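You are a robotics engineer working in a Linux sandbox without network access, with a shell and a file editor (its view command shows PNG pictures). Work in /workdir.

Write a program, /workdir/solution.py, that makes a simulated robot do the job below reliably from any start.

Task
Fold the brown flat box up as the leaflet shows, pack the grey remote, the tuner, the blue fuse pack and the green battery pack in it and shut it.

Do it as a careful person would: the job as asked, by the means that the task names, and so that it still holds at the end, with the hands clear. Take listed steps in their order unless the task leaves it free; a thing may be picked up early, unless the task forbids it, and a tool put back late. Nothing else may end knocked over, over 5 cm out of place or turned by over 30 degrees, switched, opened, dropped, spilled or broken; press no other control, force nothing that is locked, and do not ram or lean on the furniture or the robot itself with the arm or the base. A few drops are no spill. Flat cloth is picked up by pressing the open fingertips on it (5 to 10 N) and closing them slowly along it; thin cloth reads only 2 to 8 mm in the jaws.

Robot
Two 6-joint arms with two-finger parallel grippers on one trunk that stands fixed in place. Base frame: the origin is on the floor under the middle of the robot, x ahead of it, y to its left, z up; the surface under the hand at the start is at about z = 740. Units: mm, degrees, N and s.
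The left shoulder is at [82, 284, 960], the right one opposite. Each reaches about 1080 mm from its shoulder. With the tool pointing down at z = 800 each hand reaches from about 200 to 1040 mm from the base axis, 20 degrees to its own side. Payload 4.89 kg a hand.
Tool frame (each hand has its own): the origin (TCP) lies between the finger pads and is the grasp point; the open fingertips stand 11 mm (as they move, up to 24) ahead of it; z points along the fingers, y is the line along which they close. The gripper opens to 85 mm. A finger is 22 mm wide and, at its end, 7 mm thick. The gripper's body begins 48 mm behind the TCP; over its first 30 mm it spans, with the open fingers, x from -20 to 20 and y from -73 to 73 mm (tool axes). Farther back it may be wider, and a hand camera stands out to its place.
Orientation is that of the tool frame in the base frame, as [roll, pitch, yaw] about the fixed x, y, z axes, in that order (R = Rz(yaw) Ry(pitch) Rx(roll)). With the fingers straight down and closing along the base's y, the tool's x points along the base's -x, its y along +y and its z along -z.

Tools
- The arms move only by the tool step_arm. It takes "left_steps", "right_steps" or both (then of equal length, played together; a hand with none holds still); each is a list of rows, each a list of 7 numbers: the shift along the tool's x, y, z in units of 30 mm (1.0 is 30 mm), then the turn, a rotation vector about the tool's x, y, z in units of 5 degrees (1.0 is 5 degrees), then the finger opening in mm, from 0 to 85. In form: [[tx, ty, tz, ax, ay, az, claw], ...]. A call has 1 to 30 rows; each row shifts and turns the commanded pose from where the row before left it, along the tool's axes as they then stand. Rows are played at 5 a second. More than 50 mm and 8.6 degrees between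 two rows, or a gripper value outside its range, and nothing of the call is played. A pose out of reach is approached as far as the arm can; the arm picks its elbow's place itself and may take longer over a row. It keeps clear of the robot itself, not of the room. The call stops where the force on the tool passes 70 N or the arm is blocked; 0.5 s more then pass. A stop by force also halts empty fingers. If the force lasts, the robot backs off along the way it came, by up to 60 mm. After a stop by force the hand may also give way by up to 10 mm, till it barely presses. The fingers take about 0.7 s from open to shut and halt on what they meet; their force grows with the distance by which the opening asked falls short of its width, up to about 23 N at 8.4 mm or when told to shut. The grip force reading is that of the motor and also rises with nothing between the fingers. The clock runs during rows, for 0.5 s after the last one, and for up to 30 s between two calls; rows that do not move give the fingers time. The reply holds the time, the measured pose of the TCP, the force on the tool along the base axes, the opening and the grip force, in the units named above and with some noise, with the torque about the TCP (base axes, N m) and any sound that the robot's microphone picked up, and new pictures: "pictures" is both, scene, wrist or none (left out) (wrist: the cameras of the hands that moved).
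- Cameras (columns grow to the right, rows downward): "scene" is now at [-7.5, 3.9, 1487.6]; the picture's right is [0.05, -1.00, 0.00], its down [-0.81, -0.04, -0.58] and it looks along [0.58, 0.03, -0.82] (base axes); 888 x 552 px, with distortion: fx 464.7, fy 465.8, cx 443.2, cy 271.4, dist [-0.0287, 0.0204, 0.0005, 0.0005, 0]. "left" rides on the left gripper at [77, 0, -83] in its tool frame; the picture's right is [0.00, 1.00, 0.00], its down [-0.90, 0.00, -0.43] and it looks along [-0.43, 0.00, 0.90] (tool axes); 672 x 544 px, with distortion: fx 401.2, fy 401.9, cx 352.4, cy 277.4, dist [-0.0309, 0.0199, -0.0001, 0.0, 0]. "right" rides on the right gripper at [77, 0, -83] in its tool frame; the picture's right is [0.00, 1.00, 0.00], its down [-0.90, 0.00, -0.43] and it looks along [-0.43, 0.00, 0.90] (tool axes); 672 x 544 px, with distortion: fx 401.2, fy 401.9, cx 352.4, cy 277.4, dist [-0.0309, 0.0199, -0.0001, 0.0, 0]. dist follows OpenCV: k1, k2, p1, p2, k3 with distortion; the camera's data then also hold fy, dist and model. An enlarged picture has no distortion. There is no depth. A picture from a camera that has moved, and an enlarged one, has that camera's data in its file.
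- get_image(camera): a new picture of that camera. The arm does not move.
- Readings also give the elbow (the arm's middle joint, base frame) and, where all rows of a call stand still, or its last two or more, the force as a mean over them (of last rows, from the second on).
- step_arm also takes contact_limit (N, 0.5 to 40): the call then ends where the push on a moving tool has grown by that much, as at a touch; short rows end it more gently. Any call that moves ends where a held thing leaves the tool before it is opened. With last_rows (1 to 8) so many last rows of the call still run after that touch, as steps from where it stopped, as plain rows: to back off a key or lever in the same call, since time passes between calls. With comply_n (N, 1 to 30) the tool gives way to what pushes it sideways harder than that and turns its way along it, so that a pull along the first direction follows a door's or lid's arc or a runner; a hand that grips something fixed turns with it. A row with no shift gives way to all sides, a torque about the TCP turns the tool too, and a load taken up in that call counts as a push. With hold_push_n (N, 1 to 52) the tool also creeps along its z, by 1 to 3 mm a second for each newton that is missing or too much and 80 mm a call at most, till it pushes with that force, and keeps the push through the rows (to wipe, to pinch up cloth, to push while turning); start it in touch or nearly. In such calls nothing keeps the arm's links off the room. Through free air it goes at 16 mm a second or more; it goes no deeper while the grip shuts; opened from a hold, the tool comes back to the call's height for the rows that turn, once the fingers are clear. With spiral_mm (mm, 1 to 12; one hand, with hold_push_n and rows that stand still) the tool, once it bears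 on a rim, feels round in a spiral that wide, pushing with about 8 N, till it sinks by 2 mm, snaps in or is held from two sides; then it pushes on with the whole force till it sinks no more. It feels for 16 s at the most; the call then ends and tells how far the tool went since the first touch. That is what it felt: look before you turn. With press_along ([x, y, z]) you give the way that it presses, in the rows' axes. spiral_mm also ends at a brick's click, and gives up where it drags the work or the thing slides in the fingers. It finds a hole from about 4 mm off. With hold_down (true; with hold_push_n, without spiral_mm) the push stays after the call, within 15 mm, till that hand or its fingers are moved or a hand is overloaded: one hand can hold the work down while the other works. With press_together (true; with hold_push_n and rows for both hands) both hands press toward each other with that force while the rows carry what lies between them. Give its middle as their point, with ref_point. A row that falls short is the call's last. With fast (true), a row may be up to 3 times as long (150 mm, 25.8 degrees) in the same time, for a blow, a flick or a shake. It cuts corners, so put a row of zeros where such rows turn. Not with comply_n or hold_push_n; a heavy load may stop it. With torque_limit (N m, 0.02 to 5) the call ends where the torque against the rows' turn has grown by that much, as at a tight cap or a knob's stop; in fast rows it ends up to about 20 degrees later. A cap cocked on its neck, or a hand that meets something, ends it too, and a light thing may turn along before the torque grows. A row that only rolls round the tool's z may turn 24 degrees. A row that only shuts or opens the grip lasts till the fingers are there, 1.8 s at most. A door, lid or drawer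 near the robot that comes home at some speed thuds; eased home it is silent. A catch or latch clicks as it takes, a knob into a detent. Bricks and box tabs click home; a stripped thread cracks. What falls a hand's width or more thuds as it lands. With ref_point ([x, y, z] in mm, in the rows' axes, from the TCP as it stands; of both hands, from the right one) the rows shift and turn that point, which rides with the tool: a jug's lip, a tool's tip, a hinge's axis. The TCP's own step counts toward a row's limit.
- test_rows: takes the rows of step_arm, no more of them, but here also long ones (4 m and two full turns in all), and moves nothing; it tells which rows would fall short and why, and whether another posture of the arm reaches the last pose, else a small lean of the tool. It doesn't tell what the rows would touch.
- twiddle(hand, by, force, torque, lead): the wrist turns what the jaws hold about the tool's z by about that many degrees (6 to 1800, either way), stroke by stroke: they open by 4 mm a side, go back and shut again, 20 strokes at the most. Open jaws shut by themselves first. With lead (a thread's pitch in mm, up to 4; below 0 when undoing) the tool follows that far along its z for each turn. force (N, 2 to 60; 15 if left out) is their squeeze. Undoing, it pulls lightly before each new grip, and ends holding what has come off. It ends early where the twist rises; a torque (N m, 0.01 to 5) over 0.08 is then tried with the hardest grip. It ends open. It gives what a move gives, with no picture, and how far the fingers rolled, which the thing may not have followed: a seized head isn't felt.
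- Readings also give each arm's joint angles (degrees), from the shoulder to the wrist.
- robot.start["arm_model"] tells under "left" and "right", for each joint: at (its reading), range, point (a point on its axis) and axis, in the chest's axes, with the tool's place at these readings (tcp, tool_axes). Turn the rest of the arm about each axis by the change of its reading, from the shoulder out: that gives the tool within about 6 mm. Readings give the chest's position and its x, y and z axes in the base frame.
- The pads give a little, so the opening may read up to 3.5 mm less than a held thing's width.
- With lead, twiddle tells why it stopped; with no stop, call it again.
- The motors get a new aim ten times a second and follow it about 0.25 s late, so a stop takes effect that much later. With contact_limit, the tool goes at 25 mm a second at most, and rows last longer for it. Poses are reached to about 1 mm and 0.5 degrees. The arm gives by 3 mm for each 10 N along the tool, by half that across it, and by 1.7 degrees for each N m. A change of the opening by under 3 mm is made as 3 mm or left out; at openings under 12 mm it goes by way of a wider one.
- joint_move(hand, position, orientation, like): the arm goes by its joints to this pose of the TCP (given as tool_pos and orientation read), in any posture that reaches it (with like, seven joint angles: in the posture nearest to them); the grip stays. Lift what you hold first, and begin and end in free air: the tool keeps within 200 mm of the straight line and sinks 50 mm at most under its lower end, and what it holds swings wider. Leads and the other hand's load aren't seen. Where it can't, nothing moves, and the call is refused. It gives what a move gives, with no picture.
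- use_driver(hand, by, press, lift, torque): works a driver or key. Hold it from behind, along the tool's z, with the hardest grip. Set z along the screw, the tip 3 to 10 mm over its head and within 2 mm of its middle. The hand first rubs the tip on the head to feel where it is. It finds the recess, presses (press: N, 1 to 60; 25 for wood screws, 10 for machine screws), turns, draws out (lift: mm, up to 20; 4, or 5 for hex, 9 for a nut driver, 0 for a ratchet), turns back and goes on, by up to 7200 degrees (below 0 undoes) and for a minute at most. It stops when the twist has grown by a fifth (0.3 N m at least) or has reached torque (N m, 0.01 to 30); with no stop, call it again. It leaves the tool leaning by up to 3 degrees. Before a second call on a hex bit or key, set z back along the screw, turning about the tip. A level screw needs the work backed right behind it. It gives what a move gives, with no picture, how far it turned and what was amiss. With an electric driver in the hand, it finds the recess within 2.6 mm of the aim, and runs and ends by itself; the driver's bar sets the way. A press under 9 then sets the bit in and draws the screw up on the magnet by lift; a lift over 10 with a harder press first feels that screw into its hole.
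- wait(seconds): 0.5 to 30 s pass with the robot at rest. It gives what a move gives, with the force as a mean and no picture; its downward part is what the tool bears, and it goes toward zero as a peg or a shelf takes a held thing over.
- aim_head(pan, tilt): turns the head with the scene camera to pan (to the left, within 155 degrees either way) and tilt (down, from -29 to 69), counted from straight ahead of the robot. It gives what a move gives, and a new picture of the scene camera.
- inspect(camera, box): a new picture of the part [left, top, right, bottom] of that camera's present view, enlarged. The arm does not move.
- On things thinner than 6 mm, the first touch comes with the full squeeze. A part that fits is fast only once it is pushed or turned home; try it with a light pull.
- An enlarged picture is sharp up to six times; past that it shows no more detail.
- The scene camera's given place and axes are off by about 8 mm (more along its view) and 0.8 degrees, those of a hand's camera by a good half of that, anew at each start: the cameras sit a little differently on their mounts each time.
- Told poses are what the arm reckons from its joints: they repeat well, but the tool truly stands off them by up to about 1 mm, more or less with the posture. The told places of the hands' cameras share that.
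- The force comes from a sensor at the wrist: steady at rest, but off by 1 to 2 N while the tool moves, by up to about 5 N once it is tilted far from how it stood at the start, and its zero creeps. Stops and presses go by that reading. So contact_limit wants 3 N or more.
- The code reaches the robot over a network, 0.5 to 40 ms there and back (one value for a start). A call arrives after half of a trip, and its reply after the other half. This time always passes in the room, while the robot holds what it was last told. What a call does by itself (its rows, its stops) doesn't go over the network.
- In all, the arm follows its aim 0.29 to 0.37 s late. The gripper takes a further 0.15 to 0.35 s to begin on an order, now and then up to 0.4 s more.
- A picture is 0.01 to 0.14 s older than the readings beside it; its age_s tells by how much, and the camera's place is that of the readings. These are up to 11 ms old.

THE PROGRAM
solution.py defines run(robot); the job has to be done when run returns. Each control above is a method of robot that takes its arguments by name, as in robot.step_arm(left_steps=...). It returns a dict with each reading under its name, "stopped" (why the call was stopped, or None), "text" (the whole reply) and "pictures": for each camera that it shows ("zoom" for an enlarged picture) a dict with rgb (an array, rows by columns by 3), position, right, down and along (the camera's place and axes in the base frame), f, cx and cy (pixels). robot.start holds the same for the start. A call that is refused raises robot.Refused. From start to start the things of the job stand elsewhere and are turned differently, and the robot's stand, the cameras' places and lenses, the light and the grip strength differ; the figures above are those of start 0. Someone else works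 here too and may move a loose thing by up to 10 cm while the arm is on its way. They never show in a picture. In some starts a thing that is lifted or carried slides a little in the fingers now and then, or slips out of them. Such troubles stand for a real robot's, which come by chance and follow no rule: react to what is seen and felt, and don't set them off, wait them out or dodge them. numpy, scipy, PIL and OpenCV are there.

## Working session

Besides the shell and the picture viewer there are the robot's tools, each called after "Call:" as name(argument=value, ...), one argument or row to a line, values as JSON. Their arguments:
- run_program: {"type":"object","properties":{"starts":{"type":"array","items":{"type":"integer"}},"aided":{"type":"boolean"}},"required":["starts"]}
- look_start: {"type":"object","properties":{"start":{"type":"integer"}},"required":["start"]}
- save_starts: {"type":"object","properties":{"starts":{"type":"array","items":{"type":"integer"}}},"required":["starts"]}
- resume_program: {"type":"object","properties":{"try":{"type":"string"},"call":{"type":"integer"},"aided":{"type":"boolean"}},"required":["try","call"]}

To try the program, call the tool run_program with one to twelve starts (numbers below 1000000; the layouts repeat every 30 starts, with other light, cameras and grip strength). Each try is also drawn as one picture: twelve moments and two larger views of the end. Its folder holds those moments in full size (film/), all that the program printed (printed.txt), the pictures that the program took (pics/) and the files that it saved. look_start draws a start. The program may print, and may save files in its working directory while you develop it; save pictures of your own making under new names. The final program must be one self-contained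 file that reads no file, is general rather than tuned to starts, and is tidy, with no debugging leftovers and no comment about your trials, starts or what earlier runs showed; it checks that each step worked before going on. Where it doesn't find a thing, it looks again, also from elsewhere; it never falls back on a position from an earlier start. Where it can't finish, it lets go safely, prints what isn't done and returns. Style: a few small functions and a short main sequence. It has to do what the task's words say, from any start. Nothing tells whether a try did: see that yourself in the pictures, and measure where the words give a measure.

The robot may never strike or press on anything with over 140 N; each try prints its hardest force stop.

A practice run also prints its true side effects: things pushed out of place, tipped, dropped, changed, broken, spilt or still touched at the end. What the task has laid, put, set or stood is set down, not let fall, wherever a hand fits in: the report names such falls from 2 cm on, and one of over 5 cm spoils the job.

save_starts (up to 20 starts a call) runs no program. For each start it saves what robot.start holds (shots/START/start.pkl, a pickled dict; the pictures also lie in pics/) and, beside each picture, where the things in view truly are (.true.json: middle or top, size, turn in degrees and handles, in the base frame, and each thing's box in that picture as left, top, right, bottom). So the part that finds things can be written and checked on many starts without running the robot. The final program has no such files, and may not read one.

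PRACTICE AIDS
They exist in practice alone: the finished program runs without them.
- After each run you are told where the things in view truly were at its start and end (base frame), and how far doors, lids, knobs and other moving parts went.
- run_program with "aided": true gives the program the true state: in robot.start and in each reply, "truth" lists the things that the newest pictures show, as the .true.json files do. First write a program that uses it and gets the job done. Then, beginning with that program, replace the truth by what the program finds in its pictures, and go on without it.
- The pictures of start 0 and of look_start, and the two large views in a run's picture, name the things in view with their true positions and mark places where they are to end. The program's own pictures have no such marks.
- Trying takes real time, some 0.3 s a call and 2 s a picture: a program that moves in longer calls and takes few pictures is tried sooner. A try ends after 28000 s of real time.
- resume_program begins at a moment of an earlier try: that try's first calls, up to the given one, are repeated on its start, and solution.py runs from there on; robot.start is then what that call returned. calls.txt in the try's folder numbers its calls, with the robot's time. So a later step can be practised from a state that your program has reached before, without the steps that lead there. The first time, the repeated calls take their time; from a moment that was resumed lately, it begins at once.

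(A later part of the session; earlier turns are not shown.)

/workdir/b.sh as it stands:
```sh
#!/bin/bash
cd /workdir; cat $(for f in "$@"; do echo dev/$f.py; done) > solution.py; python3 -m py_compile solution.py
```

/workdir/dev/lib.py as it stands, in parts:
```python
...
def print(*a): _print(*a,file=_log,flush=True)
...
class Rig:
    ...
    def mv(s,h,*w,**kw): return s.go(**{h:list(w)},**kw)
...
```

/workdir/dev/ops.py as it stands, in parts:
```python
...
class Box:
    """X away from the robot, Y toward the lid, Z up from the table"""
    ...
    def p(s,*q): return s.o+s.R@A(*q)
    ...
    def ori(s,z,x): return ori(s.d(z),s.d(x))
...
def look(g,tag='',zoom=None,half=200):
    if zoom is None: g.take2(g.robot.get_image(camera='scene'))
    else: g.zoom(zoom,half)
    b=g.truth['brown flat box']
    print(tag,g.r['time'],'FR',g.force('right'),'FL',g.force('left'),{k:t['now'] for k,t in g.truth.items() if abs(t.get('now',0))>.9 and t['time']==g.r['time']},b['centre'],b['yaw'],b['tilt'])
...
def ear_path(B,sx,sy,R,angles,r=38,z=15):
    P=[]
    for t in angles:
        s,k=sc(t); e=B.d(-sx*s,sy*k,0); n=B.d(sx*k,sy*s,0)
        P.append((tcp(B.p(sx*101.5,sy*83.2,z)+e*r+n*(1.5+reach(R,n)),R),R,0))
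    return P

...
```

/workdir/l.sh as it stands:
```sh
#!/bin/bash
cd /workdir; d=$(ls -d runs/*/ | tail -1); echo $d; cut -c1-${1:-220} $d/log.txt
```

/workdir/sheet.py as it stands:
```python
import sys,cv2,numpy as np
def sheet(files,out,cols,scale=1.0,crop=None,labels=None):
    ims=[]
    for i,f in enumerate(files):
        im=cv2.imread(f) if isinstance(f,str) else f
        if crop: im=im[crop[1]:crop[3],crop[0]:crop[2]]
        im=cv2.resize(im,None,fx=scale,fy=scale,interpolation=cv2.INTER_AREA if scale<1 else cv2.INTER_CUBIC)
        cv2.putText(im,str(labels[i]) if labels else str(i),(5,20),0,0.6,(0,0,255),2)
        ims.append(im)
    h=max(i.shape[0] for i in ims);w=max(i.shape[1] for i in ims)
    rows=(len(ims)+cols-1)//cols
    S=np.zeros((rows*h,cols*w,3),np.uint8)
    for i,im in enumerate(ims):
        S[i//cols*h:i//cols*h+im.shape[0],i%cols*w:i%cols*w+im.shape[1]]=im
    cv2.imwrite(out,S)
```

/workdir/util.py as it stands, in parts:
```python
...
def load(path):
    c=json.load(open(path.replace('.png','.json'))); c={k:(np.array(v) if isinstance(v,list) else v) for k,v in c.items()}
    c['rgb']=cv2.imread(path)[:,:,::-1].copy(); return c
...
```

Call:
run_program(
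  starts=[0],
  aided=true,
)

```text
start 0: the program ran to its end; ended at 179 s after 86 calls; force stops 0; side effects: flat box is still touched; picture: runs/013_start0/film.png
truly, at the start (base frame, mm): brown flat box middle [499.0, -30.0, 741.0], turned 4.0 degrees; grey remote middle [445.0, -311.0, 749.0], turned -52.0 degrees; brown flat box inside top [499.0, -28.0, 743.0], turned 4.0 degrees; tuner middle [598.0, -258.0, 748.0], turned -133.0 degrees; blue fuse pack middle [585.0, 486.0, 751.0], turned -156.0 degrees; green battery pack middle [593.0, 410.0, 749.0], turned -44.0 degrees; brown flat box wall top middle [509.0, -168.0, 741.0], turned to -0.0 degrees (shut 90.0, open 0.0); brown flat box inner wall middle [511.0, -194.0, 741.0], turned to -0.0 degrees (shut 90.0, open 0.0); brown flat box front wall middle [507.0, -140.0, 741.0], turned to -0.0 degrees (shut 90.0, open 0.0); brown flat box right front ear middle [632.0, -133.0, 741.0], turned to -0.0 degrees (shut 90.0, open 0.0); brown flat box left front ear middle [382.0, -151.0, 741.0], turned to -0.0 degrees (shut 90.0, open 0.0); brown flat box right side middle [624.0, -20.0, 741.0], turned to 0.0 degrees (shut 90.0, open 0.0); brown flat box right lid wing middle [598.0, 198.0, 741.0], turned to 0.0 degrees (shut 90.0, open 0.0); brown flat box lid flap middle [475.0, 287.0, 741.0], turned to 0.0 degrees (shut 90.0, open 0.0); brown flat box left side middle [373.0, -39.0, 741.0], turned to 0.0 degrees (shut 90.0, open 0.0); brown flat box back wall middle [491.0, 81.0, 741.0], turned to -0.0 degrees (shut 90.0, open 0.0)
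truly, at the end (base frame, mm): brown flat box middle [505.0, -13.0, 741.0], turned 11.0 degrees; grey remote middle [445.0, -311.0, 749.0], turned -52.0 degrees; brown flat box inside top [505.0, -12.0, 743.0], turned 11.0 degrees; tuner middle [589.0, -233.0, 748.0], turned -151.0 degrees; blue fuse pack middle [585.0, 486.0, 751.0], turned -156.0 degrees; green battery pack middle [593.0, 410.0, 749.0], turned -44.0 degrees; brown flat box back wall middle [484.0, 96.0, 742.0], turned to 0.0 degrees (shut 90.0, open 0.0); brown flat box right back ear middle [562.0, 90.0, 766.0], turned to 75.5 degrees (shut 90.0, open 0.0); brown flat box right side middle [605.0, 6.0, 766.0], turned to 89.1 degrees (shut 90.0, open 0.0); brown flat box left side middle [382.0, -37.0, 742.0], turned to 0.1 degrees (shut 90.0, open 0.0); brown flat box front wall middle [527.0, -122.0, 742.0], turned to 0.0 degrees (shut 90.0, open 0.0); brown flat box left back ear middle [361.0, 71.0, 742.0], turned to 0.1 degrees (shut 90.0, open 0.0); brown flat box right front ear middle [603.0, -98.0, 766.0], turned to 50.7 degrees (shut 90.0, open 0.0); brown flat box wall top middle [532.0, -149.0, 742.0], turned to -0.0 degrees (shut 90.0, open 0.0); brown flat box inner wall middle [537.0, -175.0, 742.0], turned to 0.0 degrees (shut 90.0, open 0.0); brown flat box lid middle [464.0, 199.0, 742.0], turned to -0.0 degrees (shut 90.0, open 0.0)
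truly, parts that move: brown flat box wall top turns from 90 (shut) to 0 (open) degrees: -0 at the start, -0 to -0 on the way, -0 at the end; brown flat box inner wall turns from 90 (shut) to 0 (open) degrees: -0 at the start, -0 to -0 on the way, 0 at the end; brown flat box front wall turns from 90 (shut) to 0 (open) degrees: -0 at the start, -0 to 0.1 on the way, 0 at the end; brown flat box right front ear turns from 90 (shut) to 0 (open) degrees: -0 at the start, -37.3 to 94 on the way, 50.7 at the end; brown flat box left front ear turns from 90 (shut) to 0 (open) degrees: -0 at the start, -0 to -0 on the way, 0 at the end; brown flat box right side turns from 90 (shut) to 0 (open) degrees: 0 at the start, 0 to 148.8 on the way, 89.1 at the end; brown flat box right lid wing turns from 90 (shut) to 0 (open) degrees: 0 at the start, 0 to 0 on the way, 0 at the end; brown flat box lid flap turns from 90 (shut) to 0 (open) degrees: 0 at the start, 0 to 0 on the way, 0 at the end
```

```bash
cd /workdir; ./l.sh 400 | sed "s/right /R/g; s/left /L/g; s/'//g"
```

```text
runs/013_start0/
card top 743.4
edge -0.43711145255083256 z 0.6000000000000227 f [ 4.1  2.  -0.2] c 6.409486564037197
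lifted [8.7 3.1 5.5]
top 158 [ 3.4  1.6 10.3]
side 45.6 FR [-7.6  0.4 34. ] FL [0.1 0.2 0.4] {Rfront ear: -18.5, Rside: 88.6, Rback ear: -18.5} [499.0, -30.0, 741.0] 4.0 0
card top 743.4
edge -0.19282436728984648 z 0.6000000000000227 f [-7.8 -0.6  2.2] c 5.370442248326905
lifted [-0.1  0.3  0.1]
top 158 [-0.6  0.   0.3]
side 84.2 FR [-2.9  0.9 35. ] FL [-0.1  0.1 -0.1] {Rfront ear: -18.4, Rside: 88.6, Rback ear: -18.4} [502.0, -30.0, 741.0] 4.0 0
back ears 107.3 FR [-1.1  1.7 -1.3] FL [-0.2  0.5  0. ] {Rfront ear: -18.4, Rside: 84.3, Rback ear: 75.5} [502.0, -31.0, 742.0] 4.0 0
front ears 137.0 FR [ 0.6 -0.5 -0.3] FL [-1.6  8.6 34.2] {Rfront ear: 50.7, Rside: 89.1, Rback ear: 75.5} [505.0, -12.0, 741.0] 11.0 0
card top 743.0
edge -2.537837501422832 z 0.6000000000000227 f [ 0.5 -0.1  0. ] c 4.699792983613587
lifted [ 0.3 -0.1  0.3]
front lifted 150.0 FR [0.3 0.9 0.3] FL [-1.6  6.5 34.5] {Rfront ear: 50.7, Rside: 89.1, Rback ear: 75.5} [505.0, -13.0, 741.0] 11.0 0
raised 155.9 FR [-1.   0.4 -0.4] FL [-1.2  5.4 33.7] {Rfront ear: 50.7, Rside: 89.1, Rback ear: 75.5} [505.0, -13.0, 741.0] 11.0 0
90 158.4 FR [-1.8  1.3  0.1] FL [-1.4  5.4 34.7] {Rfront ear: 50.7, Rside: 89.1, Rback ear: 75.5} [505.0, -13.0, 741.0] 11.0 0
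a105 w=44.9 gap=44.5 [] 161.1 FR [-0.9  1.2  0. ] FL [-1.2  5.3 34. ] {Rfront ear: 50.7, Rside: 89.1, Rback ear: 75.5} [505.0, -13.0, 741.0] 11.0 0
a120 w=40.9 gap=40.3 [] 163.7 FR [-0.4  0.7 -0.3] FL [-1.1  5.2 34.2] {Rfront ear: 50.7, Rside: 89.1, Rback ear: 75.5} [505.0, -13.0, 741.0] 11.0 0
a135 w=34.9 gap=34.4 [] 165.8 FR [ 0.4  1.1 -0.3] FL [-1.4  4.9 34. ] {Rfront ear: 50.7, Rside: 89.1, Rback ear: 75.5} [505.0, -13.0, 741.0] 11.0 0
a150 w=27.7 gap=27.5 [] 168.2 FR [-0.4  0.5 -0.1] FL [-1.4  4.9 34.1] {Rfront ear: 50.7, Rside: 89.1, Rback ear: 75.5} [505.0, -13.0, 741.0] 11.0 0
a160 w=22.3 gap=22.3 [] 170.5 FR [ 0.3 -0.3  0. ] FL [-1.3  5.  33.7] {Rfront ear: 50.7, Rside: 89.1, Rback ear: 75.5} [505.0, -13.0, 741.0] 11.0 0
a170 w=16.7 gap=16.4 [] 172.9 FR [0.2 0.5 0.1] FL [-1.1  4.8 33.8] {Rfront ear: 50.7, Rside: 89.1, Rback ear: 75.5} [505.0, -13.0, 741.0] 11.0 0
a180 w=8.0 gap=7.2 [] 175.0 FR [ 0.7 -0.1  0.4] FL [-1.5  4.7 33.8] {Rfront ear: 50.7, Rside: 89.1, Rback ear: 75.5} [505.0, -13.0, 741.0] 11.0 0
rolled 178.6 FR [ 0.9  0.4 -0.6] FL [-1.1  4.3 34.3] {Rfront ear: 50.7, Rside: 89.1, Rback ear: 75.5} [505.0, -13.0, 741.0] 11.0 0
```

```bash
cd /workdir; d=runs/013_start0; ls $d/film | tr '\n' ' '; sed -n 36,54p $d/calls.txt | tr '\n' ';'; python3 -c "
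from sheet import *
import glob
f=sorted(glob.glob('$d/film/*.png'))
sheet(f[5:9],'pics/a.png',2,2,crop=(150,90,500,290),labels=[x[-8:] for x in f[5:9]])
"
```

```text
00_0s.png 01_13s.png 02_41s.png 03_58s.png 04_84s.png 05_104s.png 06_133s.png 07_150s.png 08_158s.png 09_166s.png 10_173s.png 11_179s.png 36 110.4 s step_arm;37 112.8 s step_arm;38 115.1 s step_arm;39 117.4 s step_arm;40 122.5 s step_arm;41 125.2 s step_arm;42 127.8 s step_arm;43 132.9 s step_arm;44 135.6 s step_arm;45 137.0 s step_arm;46 137.0 s get_image;47 137.0 s inspect;48 140.9 s step_arm;49 142.2 s step_arm;50 144.7 s step_arm;51 148.8 s step_arm;52 150.0 s step_arm;53 150.0 s get_image;54 150.0 s inspect;
```

View /workdir/pics/a.png

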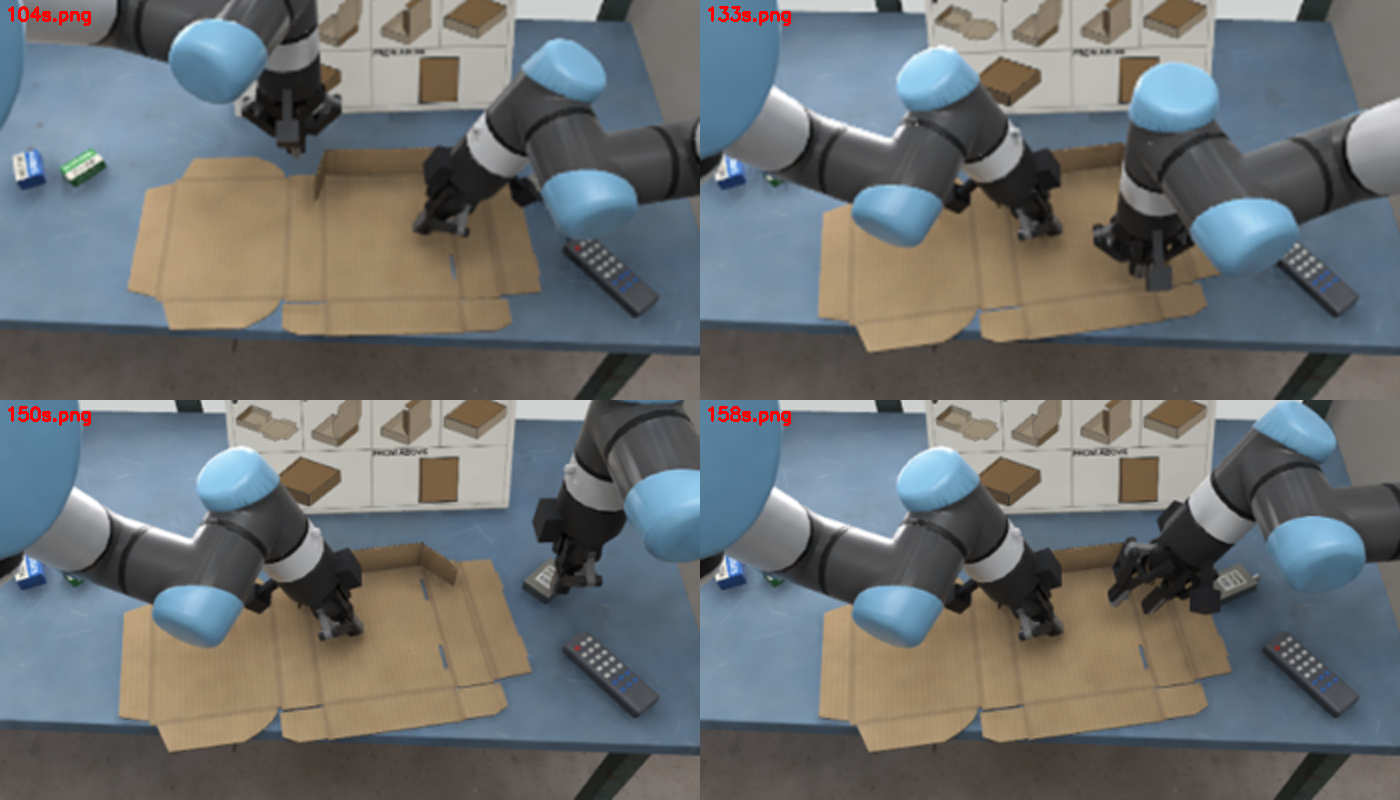

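```bash
cd /workdir; cat > l.sh <<'E'
#!/bin/bash
cd /workdir; d=$(ls -d runs/*/ | tail -1); echo $d $(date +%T); cut -c1-${1:-330} $d/log.txt | sed "s/right /R/g; s/left /L/g; s/'//g; s/  */ /g"
E
cat > dev/e5.py <<'E'
def run(robot):
    g=Rig(robot); B=Box([499,-30],4); F,L=B.F,B.L; RV=B.ori([0,0,-1],[-1,0,0]); look(g,'begin')
    for t in range(-40,101,20):
        g.mv(F,*ear_path(B,1,-1,RV,[t-10,t] if t>-40 else [t])); look(g,t,B.p(90,-100,20) if t in(0,20,60) else None,80)
E
./b.sh lib ops e5
```

```text
(no output)
```

Call:
resume_program(
  try="013_start0",
  call=39,
  aided=true,
)

```text
start 0: the program ran to its end; ended at 126 s after 20 calls; force stops 0; side effects: flat box is still touched; flat box right front ear is still touched; picture: runs/014_start0/film.png
truly, at the start (base frame, mm): brown flat box middle [499.0, -30.0, 741.0], turned 4.0 degrees; grey remote middle [445.0, -311.0, 749.0], turned -52.0 degrees; brown flat box inside top [499.0, -28.0, 743.0], turned 4.0 degrees; tuner middle [598.0, -258.0, 748.0], turned -133.0 degrees; blue fuse pack middle [585.0, 486.0, 751.0], turned -156.0 degrees; green battery pack middle [593.0, 410.0, 749.0], turned -44.0 degrees; brown flat box wall top middle [509.0, -168.0, 741.0], turned to -0.0 degrees (shut 90.0, open 0.0); brown flat box inner wall middle [511.0, -194.0, 741.0], turned to -0.0 degrees (shut 90.0, open 0.0); brown flat box front wall middle [507.0, -140.0, 741.0], turned to -0.0 degrees (shut 90.0, open 0.0); brown flat box right front ear middle [632.0, -133.0, 741.0], turned to -0.0 degrees (shut 90.0, open 0.0); brown flat box left front ear middle [382.0, -151.0, 741.0], turned to -0.0 degrees (shut 90.0, open 0.0); brown flat box right side middle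 [624.0, -20.0, 741.0], turned to 0.0 degrees (shut 90.0, open 0.0); brown flat box right lid wing middle [598.0, 198.0, 741.0], turned to 0.0 degrees (shut 90.0, open 0.0); brown flat box lid flap middle [475.0, 287.0, 741.0], turned to 0.0 degrees (shut 90.0, open 0.0); brown flat box left side middle [373.0, -39.0, 741.0], turned to 0.0 degrees (shut 90.0, open 0.0); brown flat box back wall middle [491.0, 81.0, 741.0], turned to -0.0 degrees (shut 90.0, open 0.0)
truly, at the end (base frame, mm): brown flat box middle [503.0, -31.0, 741.0], turned 3.0 degrees; grey remote middle [445.0, -311.0, 749.0], turned -52.0 degrees; brown flat box inside top [502.0, -29.0, 743.0], turned 3.0 degrees; tuner middle [598.0, -258.0, 748.0], turned -133.0 degrees; blue fuse pack middle [585.0, 486.0, 751.0], turned -156.0 degrees; green battery pack middle [593.0, 410.0, 749.0], turned -44.0 degrees; brown flat box right front ear middle [580.0, -99.0, 765.0], turned to 110.1 degrees (shut 90.0, open 0.0); brown flat box back wall middle [496.0, 80.0, 741.0], turned to 0.0 degrees (shut 90.0, open 0.0); brown flat box front wall middle [509.0, -141.0, 741.0], turned to -0.0 degrees (shut 90.0, open 0.0); brown flat box right back ear middle [572.0, 64.0, 765.0], turned to 75.5 degrees (shut 90.0, open 0.0); brown flat box wall top middle [511.0, -169.0, 741.0], turned to 0.0 degrees (shut 90.0, open 0.0); brown flat box right side middle [603.0, -25.0, 766.0], turned to 91.7 degrees (shut 90.0, open 0.0); brown flat box inner wall middle [513.0, -195.0, 742.0], turned to 0.0 degrees (shut 90.0, open 0.0); brown flat box left side middle [377.0, -38.0, 742.0], turned to 0.1 degrees (shut 90.0, open 0.0); brown flat box left back ear middle [371.0, 72.0, 742.0], turned to 0.0 degrees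 (shut 90.0, open 0.0); brown flat box lid middle [489.0, 185.0, 742.0], turned to -0.0 degrees (shut 90.0, open 0.0)
truly, parts that move: brown flat box wall top turns from 90 (shut) to 0 (open) degrees: -0 at the start, -0 to -0 on the way, 0 at the end; brown flat box inner wall turns from 90 (shut) to 0 (open) degrees: -0 at the start, -0 to -0 on the way, 0 at the end; brown flat box front wall turns from 90 (shut) to 0 (open) degrees: -0 at the start, -0 to 0.1 on the way, -0 at the end; brown flat box right front ear turns from 90 (shut) to 0 (open) degrees: -0 at the start, -37.3 to 110.1 on the way, 110.1 at the end; brown flat box left front ear turns from 90 (shut) to 0 (open) degrees: -0 at the start, -0 to -0 on the way, 0 at the end; brown flat box right side turns from 90 (shut) to 0 (open) degrees: 0 at the start, 0 to 148.8 on the way, 91.7 at the end; brown flat box right lid wing turns from 90 (shut) to 0 (open) degrees: 0 at the start, 0 to 0 on the way, 0 at the end; brown flat box lid flap turns from 90 (shut) to 0 (open) degrees: 0 at the start, 0 to 0 on the way, 0 at the end
```

```bash
cd /workdir; ./l.sh
```

```text
runs/014_start0/ 18:25:38
begin 117.4 FR [0.3 0.4 0. ] FL [-6.9 1.6 35.3] {Rfront ear: -18.4, Rback ear: 75.5, Rside: 84.3} [502.0, -31.0, 741.0] 4.0 0
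-40 118.3 FR [-0.2 0.3 0.1] FL [-6.5 1.5 35.1] {Rfront ear: -18.4, Rback ear: 75.5, Rside: 84.3} [502.0, -31.0, 741.0] 4.0 0
-20 119.4 FR [ 0.4 1.1 -0.2] FL [-6.8 1.6 35.3] {Rfront ear: -11.9, Rback ear: 75.5, Rside: 84.3} [502.0, -31.0, 741.0] 4.0 0
0 120.5 FR [1.3 0.2 0.3] FL [-6.1 1.5 34.9] {Rfront ear: 3.6, Rback ear: 75.5, Rside: 89.6} [502.0, -31.0, 741.0] 4.0 0
20 121.6 FR [ 1.9 -0.3 0.5] FL [-6.2 1.5 35. ] {Rfront ear: 22.9, Rback ear: 75.5, Rside: 89.6} [502.0, -31.0, 741.0] 4.0 0
40 122.7 FR [2.2 0. 0.2] FL [-6. 1.1 35.2] {Rfront ear: 44.4, Rback ear: 75.5, Rside: 92.2} [502.0, -31.0, 741.0] 4.0 0
60 123.8 FR [ 3.4 -1.8 1.2] FL [-6.4 1.3 34.8] {Rfront ear: 65.2, Rback ear: 75.5, Rside: 92.1} [502.0, -31.0, 741.0] 4.0 0
80 124.9 FR [ 1.3 -0.9 0. ] FL [-6.1 1.2 34.9] {Rfront ear: 88.3, Rback ear: 75.5, Rside: 91.9} [503.0, -31.0, 741.0] 3.0 0
100 126.0 FR [0.5 0.1 0. ] FL [-5.7 1. 34.4] {Rfront ear: 110.1, Rback ear: 75.5, Rside: 91.7} [503.0, -31.0, 741.0] 3.0 0
```

```bash
cd /workdir; ls; cat b.sh l.sh; cat dev/lib.py; cat dev/ops.py; cat dev/e4.py
```

```text
__pycache__
b.sh
dev
geo.py
l.sh
pics
runs
sheet.py
shots
solution.py
start0
util.py
#!/bin/bash
cd /workdir; cat $(for f in "$@"; do echo dev/$f.py; done) > solution.py; python3 -m py_compile solution.py
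#!/bin/bash
cd /workdir; d=$(ls -d runs/*/ | tail -1); echo $d $(date +%T); cut -c1-${1:-330} $d/log.txt | sed "s/right /R/g; s/left /L/g; s/'//g; s/  */ /g"
import numpy as np, cv2, json, time
from scipy.spatial.transform import Rotation as Rot
np.set_printoptions(precision=1,suppress=True,linewidth=160)
_log=open('log.txt','w'); _print=print
def print(*a): _print(*a,file=_log,flush=True)
A=lambda *a: np.array(a if len(a)>1 else a[0],float)
unit=lambda v: A(v)/np.linalg.norm(v)
def rot(axis,deg): return Rot.from_rotvec(unit(axis)*np.radians(deg)).as_matrix()
def ori(z,x):
    z=unit(z); x=A(x); x=unit(x-z*(x@z)); return np.column_stack([x,np.cross(z,x),z])
DOWN=ori([0,0,-1],[-1,0,0])
HANDS=('left','right')
class Rig:
    def __init__(s,robot):
        s.robot=robot; s.cmd={}; s.truth={}; s.take(robot.start)
        for h in HANDS: s.cmd[h]=(*s.pose(h),min(85,s.r[h+'_finger_gap']))
    def take(s,r):
        s.r=r
        for t in r.get('truth') or []: s.truth[t['name'].replace('brown flat box ','')]=dict(t,time=r.get('time'))
        return r
    def pose(s,h): return A(s.r[h+'_tool_pos']),Rot.from_euler('xyz',s.r[h+'_orientation'],degrees=True).as_matrix()
    def force(s,h): return A(s.r[h+'_force'])
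    def sync(s,h): s.cmd[h]=(*s.pose(h),s.cmd[h][2])
    def go(s,left=None,right=None,step=30,turn=8,settle=0,**kw):
        """each of left/right: list of waypoints (p,R,claw), None entries keep"""
        way={h:(w if isinstance(w,list) else [w]) for h,w in (('left',left),('right',right)) if w is not None}
        rows={h:[] for h in way}; poses={h:[] for h in way}; cur={h:s.cmd[h] for h in way}
        for i in range(max(len(w) for w in way.values())):
            tgt={}; n=1
            for h,w in way.items():
                t=w[min(i,len(w)-1)]; t=tuple(t)+(None,)*(3-len(t))
                t=tuple(c if v is None else v for v,c in zip(t,cur[h])); tgt[h]=t
                n=max(n,int(np.ceil(np.linalg.norm(t[0]-cur[h][0])/step-1e-6)),int(np.ceil(np.degrees(Rot.from_matrix(cur[h][1].T@t[1]).magnitude())/turn-1e-6)))
            for h in way:
                p0,R0,c0=cur[h]; p1,R1,c1=tgt[h]; rv=Rot.from_matrix(R0.T@R1).as_rotvec()/n
                for k in range(n):
                    R=R0@Rot.from_rotvec(rv*k).as_matrix()
                    rows[h].append([*map(float,R.T@(p1-p0)/n/30),*map(float,np.degrees(rv)/5),float(c1)])
                    poses[h].append((p0+(p1-p0)*(k+1)/n,R@Rot.from_rotvec(rv).as_matrix(),c1))
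                cur[h]=tgt[h]
        for h in way:
            for k in range(settle): rows[h].append([0]*6+[float(cur[h][2])]); poses[h].append(cur[h])
        N=len(next(iter(rows.values()))); pics=kw.pop('pictures',None)
        for a in range(0,N,30):
            k=dict(kw)
            if pics and a+30>=N: k['pictures']=pics
            r=s.take(s.robot.step_arm(**{h+'_steps':rows[h][a:a+30] for h in way},**k))
            for h in way: s.cmd[h]=poses[h][min(a+30,N)-1]
            if r['stopped'] or 'hold_push_n' in kw or 'comply_n' in kw:
                for h in way: s.sync(h)
            if r['stopped']:
                if 'contact_limit' not in kw: print('STOP',r['stopped'])
                break
        return r
    def mv(s,h,*w,**kw): return s.go(**{h:list(w)},**kw)
    def show(s,tag='',hands=HANDS):
        print(f"[{tag}] t={s.r['time']}",*[f"{h[0].upper()} p={s.pose(h)[0]} e={s.pose(h)[0]-s.cmd[h][0]} F={s.force(h)} gap={s.r[h+'_finger_gap']}" for h in hands],s.r['stopped'] or '',*[l for l in s.r['text'].split('\n') if 'sound' in l or 'hear' in l])
    def zoom(s,pt,half=150,cam='scene'):
        c=s.take2(s.robot.get_image(camera=cam))['pictures'][cam]
        d=A(pt)-c['position']; z=d@c['along']; u=c['cx']+c['f']*(d@c['right'])/z; v=c['cy']+c['f']*(d@c['down'])/z
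        w=c['f']*half/z; H,W=c['rgb'].shape[:2]
        box=[int(max(0,u-w)),int(max(0,v-w*H/W)),int(min(W,u+w)),int(min(H,v+w*H/W))]
        return s.take2(s.robot.inspect(camera=cam,box=box))
    def take2(s,r):
        for t in r.get('truth') or []: s.truth[t['name'].replace('brown flat box ','')]=dict(t,time=s.r.get('time'))
        return r
    def angles(s,tag=''):
        print(f'<{tag}>',{k:t['now'] for k,t in s.truth.items() if 'now' in t and t['time']==s.r['time'] and abs(t['now'])>0.5},[(t['centre'],t['yaw'],t['tilt']) for k,t in s.truth.items() if k=='brown flat box'])
class Frame:
    def __init__(s,c,yaw,z=740): s.o=A(c[0],c[1],z); s.yaw=yaw; s.R=rot([0,0,1],yaw)
    def p(s,*q): return s.o+s.R@A(*q)
    def d(s,*q): return s.R@A(*q)
    def ori(s,z,x): return s.R@ori(z,x)
    def inv(s,p): return s.R.T@(A(p)-s.o)
def true_frame(g):
    b=g.truth['brown flat box']; return Frame(b['centre'],b['yaw'])

TIP=23.6
def tcp(tip,R,off=(0,0,TIP)): return tip-R@A(off)
def hold(g,h,tip,R,N=20,claw=0):
    g.mv(h,(tcp(tip+A(0,0,6),R),R,claw))
    ax=R.T@A(0,0,-1)
    r=g.take(g.robot.step_arm(**{h+'_steps':[[0]*6+[claw]]*8},hold_push_n=N,hold_down=True,press_along=[float(v) for v in ax])); g.sync(h); return r
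UP=A(0,0,1)
class Box:
    """X away from the robot, Y toward the lid, Z up from the table"""
    def __init__(s,c,yaw,z=740):
        s.o=A(c[0],c[1],z); R=rot(UP,yaw); s.flip=R[0,0]<0
        s.R=R@np.diag([-1 if s.flip else 1,1,1]); s.F,s.L=('left','right') if s.flip else ('right','left')
    def p(s,*q): return s.o+s.R@A(*q)
    def d(s,*q): return s.R@A(*q)
    def ori(s,z,x): return ori(s.d(z),s.d(x))
    def inv(s,p): return s.R.T@(A(p)-s.o)
def true_box(g):
    g.take2(g.robot.get_image(camera='scene')); b=g.truth['brown flat box']; return Box(b['centre'],b['yaw'])
def look(g,tag='',zoom=None,half=200):
    if zoom is None: g.take2(g.robot.get_image(camera='scene'))
    else: g.zoom(zoom,half)
    b=g.truth['brown flat box']
    print(tag,g.r['time'],'FR',g.force('right'),'FL',g.force('left'),{k:t['now'] for k,t in g.truth.items() if abs(t.get('now',0))>.9 and t['time']==g.r['time']},b['centre'],b['yaw'],b['tilt'])
def reach(R,n): return 11*abs(R[:,0]@n)+7*abs(R[:,1]@n)
def sc(t): t=np.radians(t); return np.sin(t),np.cos(t)
def lift_hand(g,h,z=900):
    p=g.cmd[h][0]; g.mv(h,(p+A(0,0,20),),(A(p[0],p[1],max(z,p[2]+25)),),settle=1); g.sync(h)
def edge_lift(g,h,hinge,out,L,R,N=15,top=60):
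    """hinge: point at table level"""
    w=reach(R,out); probe=tcp(hinge+out*min(0,L-60)+out*max(0,L-60)+UP*3,R)
    g.mv(h,(probe+UP*70,R,0),(probe+UP*6,),settle=1); g.sync(h); g.mv(h,(probe-UP*4,),step=3,contact_limit=3)
    z=g.pose(h)[0][2]-3; edge=tcp(hinge+out*(L+w),R); print('card top',z+3-TIP); edge[2]=z+.5
    g.mv(h,(g.cmd[h][0]+UP*6,),(edge+out*6+UP*8,),(edge+out*6+UP*2,),(edge+out*6,),(edge+out*2,),(edge-out*3,),settle=1)
    f=g.force(h)@out; p0=g.pose(h)[0]; c=(p0-g.cmd[h][0])@out+(N-f)/2.8
    print('edge',(p0-edge)@out,'z',p0[2]-z,'f',g.force(h),'c',c); p0[2]=edge[2]
    def at(t,c): s,k=sc(t); return p0+out*((L-c)*k-L)+UP*(L-c)*s
    g.mv(h,(at(0,c),),(at(0,c),),*[(at(t,c*min(1,(110-t)/65)),) for t in [*range(3,30,3),*range(30,top+1,5)]]); print('lifted',g.force(h))
    g.mv(h,(at(top,-8),),(at(top,-8)+out*(L*(1-sc(top)[1])+8),))
def sweep(g,h,hinge,out,up,R,r,angles,thick=1.5,**kw):
    """fingertip (vertical tool) pushes a panel, horizontal hinge"""
    w=reach(R,out); P=[]
    for t in angles:
        s,k=sc(t); q=hinge+out*(r*k+thick*s)+up*(r*s-thick*k); P.append((tcp(q+out*w,R),R))
    return g.mv(h,*P,**kw)
def over_fold(g,h,hinge,out,L,R,top,r=None,back=85,settle=2,wait=0):
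    r=r or L-10; H=hinge+UP*1.5; w=reach(R,out)
    g.mv(h,(tcp(hinge+out*(L+w+4)+UP*8,R),))
    sweep(g,h,H,out,UP,R,r,[*range(20,top,6),top],settle=settle); wait and g.take(g.robot.wait(seconds=wait)); print('top',top,g.force(h))
    sweep(g,h,H,out,UP,R,r,range(top-10,top-back-1,-10))
def ear_path(B,sx,sy,R,angles,r=38,z=15):
    P=[]
    for t in angles:
        s,k=sc(t); e=B.d(-sx*s,sy*k,0); n=B.d(sx*k,sy*s,0)
        P.append((tcp(B.p(sx*101.5,sy*83.2,z)+e*r+n*(1.5+reach(R,n)),R),R,0))
    return P

def ext(w): return TIP-(56.94-np.sqrt(57.15**2-(w/2-4.9)**2))*.906
def fold_ear(g,B,h,sx,sy,R,top=150):
    P=ear_path(B,sx,sy,R,[-40]); g.mv(h,(P[0][0]+UP*60,R,0),P[0])
    g.mv(h,*ear_path(B,sx,sy,R,[*range(-40,top,10),top]),settle=2)
    P=ear_path(B,sx,sy,R,range(top,30,-15)); g.mv(h,*P,(P[-1][0]+UP*60,))
def roll_pose(B,P,w,tau,X=0):
    s,k=sc(tau); R=B.ori([0,s,-k],[-1,0,0]); e=B.d(0,k,s)
    return (B.p(X,-86.5+P[0],P[1])-e*w/2-R[:,2]*ext(w),R,w)
def roll_point(al,tau,r=33):
    s,k=sc(al); s2,k2=sc(al/2); st,kt=sc(tau)
    C=A(7*s2+r*s-1.5*k,49.5+7*k2+r*k+1.5*s)
    return C-7*A(kt,st) if al+tau<90 else C

def roll(g,B,dbg=False):
    F=B.F; tau=30; w=47; st,kt=sc(tau)
    def raise_pose(t,r=86):
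        s,k=sc(t); return roll_pose(B,A(-r*k-1.5*s,1.5+r*s-1.5*k)-7*A(kt,st),w,tau)
    p=roll_pose(B,A(-118,22),w,tau)
    g.mv(F,(p[0]+UP*70,p[1],w),p,*[raise_pose(t) for t in range(20,91,7)])
    if dbg: look(g,'raised',B.p(0,-80,40),150)
    g.mv(F,*[roll_pose(B,roll_point(a,tau),w,tau) for a in range(10,91,10)])
    if dbg: look(g,'90',B.p(0,-80,40),150)
    for a,tau in ((105,26),(120,22),(135,17),(150,12),(160,8),(170,4),(180,0)):
        P=roll_point(a,tau); w1=(P[0]+2.5)/sc(tau)[1]
        if a==180: w1=8
        q=roll_pose(B,P,w1,tau)
        g.mv(F,(q[0],q[1],w),step=5,turn=3); g.mv(F,(None,None,w1)); w=w1
        if dbg: look(g,f'a{a} w={w1:.1f} gap={g.r[F+"_finger_gap"]} {[l for l in g.r["text"].split(chr(10)) if "click" in l]}')
def run(robot):
    g=Rig(robot); B=true_box(g); F,L=B.F,B.L
    RL=B.ori([0,-0.45,-1],[0,1,0]); RH=B.ori([0,0.45,-1],[0,-1,0]); RV=B.ori([0,0,-1],[-1,0,0])
    g.go(**{F:(tcp(B.p(0,-40,60),RH),RH,0),L:(tcp(B.p(166,30,100),RV),RV,0)})
    hold(g,F,B.p(0,-40,3),RH,35)
    for sx,w in ((1,15),(-1,15)):
        H=B.p(sx*101.5,20,0); o=B.d(sx,0,0)
        edge_lift(g,L,H,o,48,RV); over_fold(g,L,H,o,48,RV,158,wait=w); lift_hand(g,L,860); look(g,'side')
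    for sx in (-1,1): fold_ear(g,B,L,sx,1,RV)
    lift_hand(g,L); lift_hand(g,F); look(g,'back ears')
    g.go(**{F:(tcp(B.p(120,-130,120),RV),RV,0),L:(tcp(B.p(0,40,120),RL),RL,0)})
    hold(g,L,B.p(0,40,3),RL,35)
    for sx in (1,-1): fold_ear(g,B,F,sx,-1,RV)
    lift_hand(g,F); look(g,'front ears',B.p(0,-30,20))
    edge_lift(g,F,B.p(0,-86.5,0),B.d(0,-1,0),99.5,B.ori([0,0,-1],[0,-1,0]),N=12,top=55); look(g,'front lifted',B.p(0,-80,20))
    B=true_box(g); roll(g,B,True)
    g.mv(F,(None,None,30),settle=2); lift_hand(g,F); look(g,'rolled',B.p(0,-30,20))
```

View /workdir/start0/pics/000_scene.png

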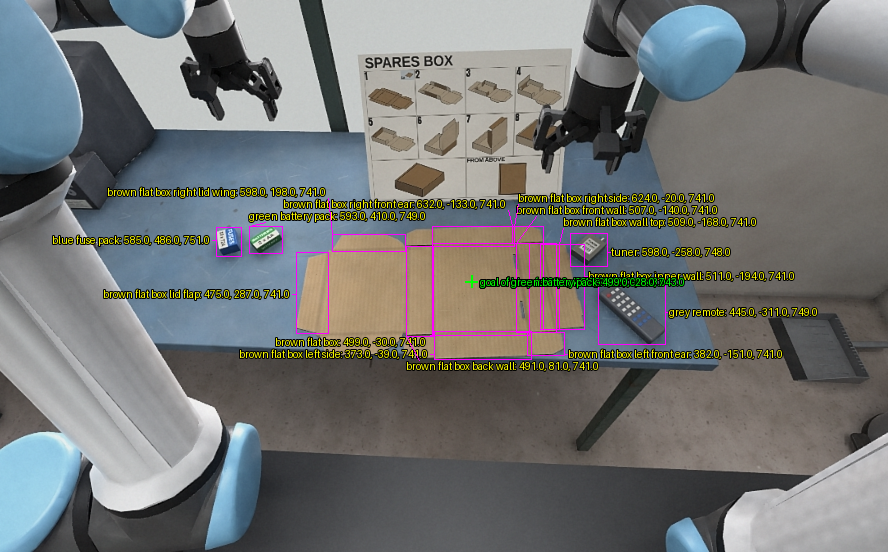

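```bash
cd /workdir; ls runs; ls runs/*001* runs/*002* 2>/dev/null | head -50; cat util.py sheet.py; ls shots/0 shots/0/pics; python3 -c "
import json
t=json.load(open('shots/0/pics/000_scene.true.json'))
for x in (t if isinstance(t,list) else t.get('things',t)): print(x)
"
```

```text
003_start0
004_start0
005_start0
006_start0
007_start0
008_start0
009_start0
010_start0
011_start0
012_start0
013_start0
014_start0
import json,cv2,numpy as np
def load(path):
    c=json.load(open(path.replace('.png','.json'))); c={k:(np.array(v) if isinstance(v,list) else v) for k,v in c.items()}
    c['rgb']=cv2.imread(path)[:,:,::-1].copy(); return c
def project(c,P):
    d=np.asarray(P,float)-c['position']; z=d@c['along']; x=d@c['right']/z; y=d@c['down']/z
    if c.get('dist') is not None:
        k1,k2,p1,p2,k3=c['dist']; r=x*x+y*y; s=1+k1*r+k2*r*r+k3*r**3
        x,y=x*s+2*p1*x*y+p2*(r+2*x*x),y*s+p1*(r+2*y*y)+2*p2*x*y
    return np.stack([c['cx']+c['f']*x,c['cy']+c.get('fy',c['f'])*y],-1)
def rect(c,o,yaw,xr,yr,s,z=743):
    a=np.radians(yaw); u,v=np.meshgrid(np.arange(xr[0],xr[1],1/s),np.arange(yr[0],yr[1],1/s))
    P=np.stack([o[0]+u*np.cos(a)-v*np.sin(a),o[1]+u*np.sin(a)+v*np.cos(a),0*u+z],-1)
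    m=project(c,P).astype(np.float32); return cv2.remap(c['rgb'],m[...,0],m[...,1],cv2.INTER_CUBIC)
import sys,cv2,numpy as np
def sheet(files,out,cols,scale=1.0,crop=None,labels=None):
    ims=[]
    for i,f in enumerate(files):
        im=cv2.imread(f) if isinstance(f,str) else f
        if crop: im=im[crop[1]:crop[3],crop[0]:crop[2]]
        im=cv2.resize(im,None,fx=scale,fy=scale,interpolation=cv2.INTER_AREA if scale<1 else cv2.INTER_CUBIC)
        cv2.putText(im,str(labels[i]) if labels else str(i),(5,20),0,0.6,(0,0,255),2)
        ims.append(im)
    h=max(i.shape[0] for i in ims);w=max(i.shape[1] for i in ims)
    rows=(len(ims)+cols-1)//cols
    S=np.zeros((rows*h,cols*w,3),np.uint8)
    for i,im in enumerate(ims):
        S[i//cols*h:i//cols*h+im.shape[0],i%cols*w:i%cols*w+im.shape[1]]=im
    cv2.imwrite(out,S)
shots/0:
pics
start.pkl

shots/0/pics:
000_left.json
000_left.png
000_left.true.json
000_right.json
000_right.png
000_right.true.json
000_scene.json
000_scene.png
000_scene.true.json
{'name': 'brown flat box', 'centre': [499.0, -30.0, 741.0], 'size': [203.0, 173.0, 3.0], 'yaw': 4.0, 'tilt': 0, 'foot_top_z': [740.0, 743.0], 'box': [432, 243, 529, 335]}
{'name': 'grey remote', 'centre': [445.0, -311.0, 749.0], 'size': [42.0, 125.0, 19.0], 'yaw': -52.0, 'tilt': 0, 'foot_top_z': [740.0, 759.0], 'box': [598, 284, 665, 344]}
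{'name': 'brown flat box inside', 'top': [499.0, -28.0, 743.0], 'size': [176.0, 136.0], 'yaw': 4.0}
{'name': 'tuner', 'centre': [598.0, -258.0, 748.0], 'size': [42.0, 74.0, 17.0], 'yaw': -133.0, 'tilt': 0, 'foot_top_z': [740.0, 757.0], 'box': [570, 233, 607, 266]}
{'name': 'blue fuse pack', 'centre': [585.0, 486.0, 751.0], 'size': [50.0, 36.0, 22.0], 'yaw': -156.0, 'tilt': 0, 'foot_top_z': [740.0, 762.0], 'box': [216, 227, 241, 256]}
{'name': 'green battery pack', 'centre': [593.0, 410.0, 749.0], 'size': [55.0, 32.0, 18.0], 'yaw': -44.0, 'tilt': 0, 'foot_top_z': [740.0, 758.0], 'box': [249, 226, 282, 253]}
{'name': 'brown flat box wall top', 'centre': [509.0, -168.0, 741.0], 'moves': 'turns', 'axis': [-1.0, -0.07, 0.0], 'pivot': [509.0, -164.0, 741.0], 'now': -0.0, 'shut_open': [90.0, 0.0], 'box': [540, 244, 559, 329]}
{'name': 'brown flat box inner wall', 'centre': [511.0, -194.0, 741.0], 'handles': [[512.0, -210.0, 741.0]], 'moves': 'turns', 'axis': [-1.0, -0.07, 0.0], 'pivot': [509.0, -171.0, 741.0], 'now': -0.0, 'shut_open': [90.0, 0.0], 'box': [543, 244, 584, 329]}
{'name': 'brown flat box front wall', 'centre': [507.0, -140.0, 741.0], 'moves': 'turns', 'axis': [-1.0, -0.07, 0.0], 'pivot': [505.0, -116.0, 741.0], 'now': -0.0, 'shut_open': [90.0, 0.0], 'box': [516, 243, 556, 332]}
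{'name': 'brown flat box right front ear', 'centre': [632.0, -133.0, 741.0], 'handles': [[630.0, -156.0, 741.0]], 'moves': 'turns', 'axis': [-1.0, -0.07, 0.0], 'pivot': [631.0, -103.0, 741.0], 'now': -0.0, 'shut_open': [90.0, 0.0], 'box': [512, 226, 543, 243]}
{'name': 'brown flat box left front ear', 'centre': [382.0, -151.0, 741.0], 'handles': [[393.0, -173.0, 741.0]], 'moves': 'turns', 'axis': [-1.0, -0.07, 0.0], 'pivot': [379.0, -122.0, 741.0], 'now': -0.0, 'shut_open': [90.0, 0.0], 'box': [527, 332, 564, 355]}
{'name': 'brown flat box right side', 'centre': [624.0, -20.0, 741.0], 'moves': 'turns', 'axis': [0.07, -1.0, 0.0], 'pivot': [600.0, -22.0, 741.0], 'now': 0.0, 'shut_open': [90.0, 0.0], 'box': [432, 226, 514, 246]}
{'name': 'brown flat box right lid wing', 'centre': [598.0, 198.0, 741.0], 'handles': [[610.0, 209.0, 741.0]], 'moves': 'turns', 'axis': [0.07, -1.0, 0.0], 'pivot': [579.0, 193.0, 741.0], 'now': 0.0, 'shut_open': [90.0, 0.0], 'box': [332, 234, 405, 251]}
{'name': 'brown flat box lid flap', 'centre': [475.0, 287.0, 741.0], 'handles': [[474.0, 299.0, 741.0]], 'moves': 'turns', 'axis': [1.0, 0.07, 0.0], 'pivot': [477.0, 267.0, 741.0], 'now': 0.0, 'shut_open': [90.0, 0.0], 'box': [296, 252, 328, 333]}
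{'name': 'brown flat box left side', 'centre': [373.0, -39.0, 741.0], 'moves': 'turns', 'axis': [-0.07, 1.0, 0.0], 'pivot': [398.0, -37.0, 741.0], 'now': 0.0, 'shut_open': [90.0, 0.0], 'box': [434, 331, 531, 359]}
{'name': 'brown flat box back wall', 'centre': [491.0, 81.0, 741.0], 'moves': 'turns', 'axis': [1.0, 0.07, 0.0], 'pivot': [492.0, 57.0, 741.0], 'now': -0.0, 'shut_open': [90.0, 0.0], 'box': [406, 246, 433, 336]}
```

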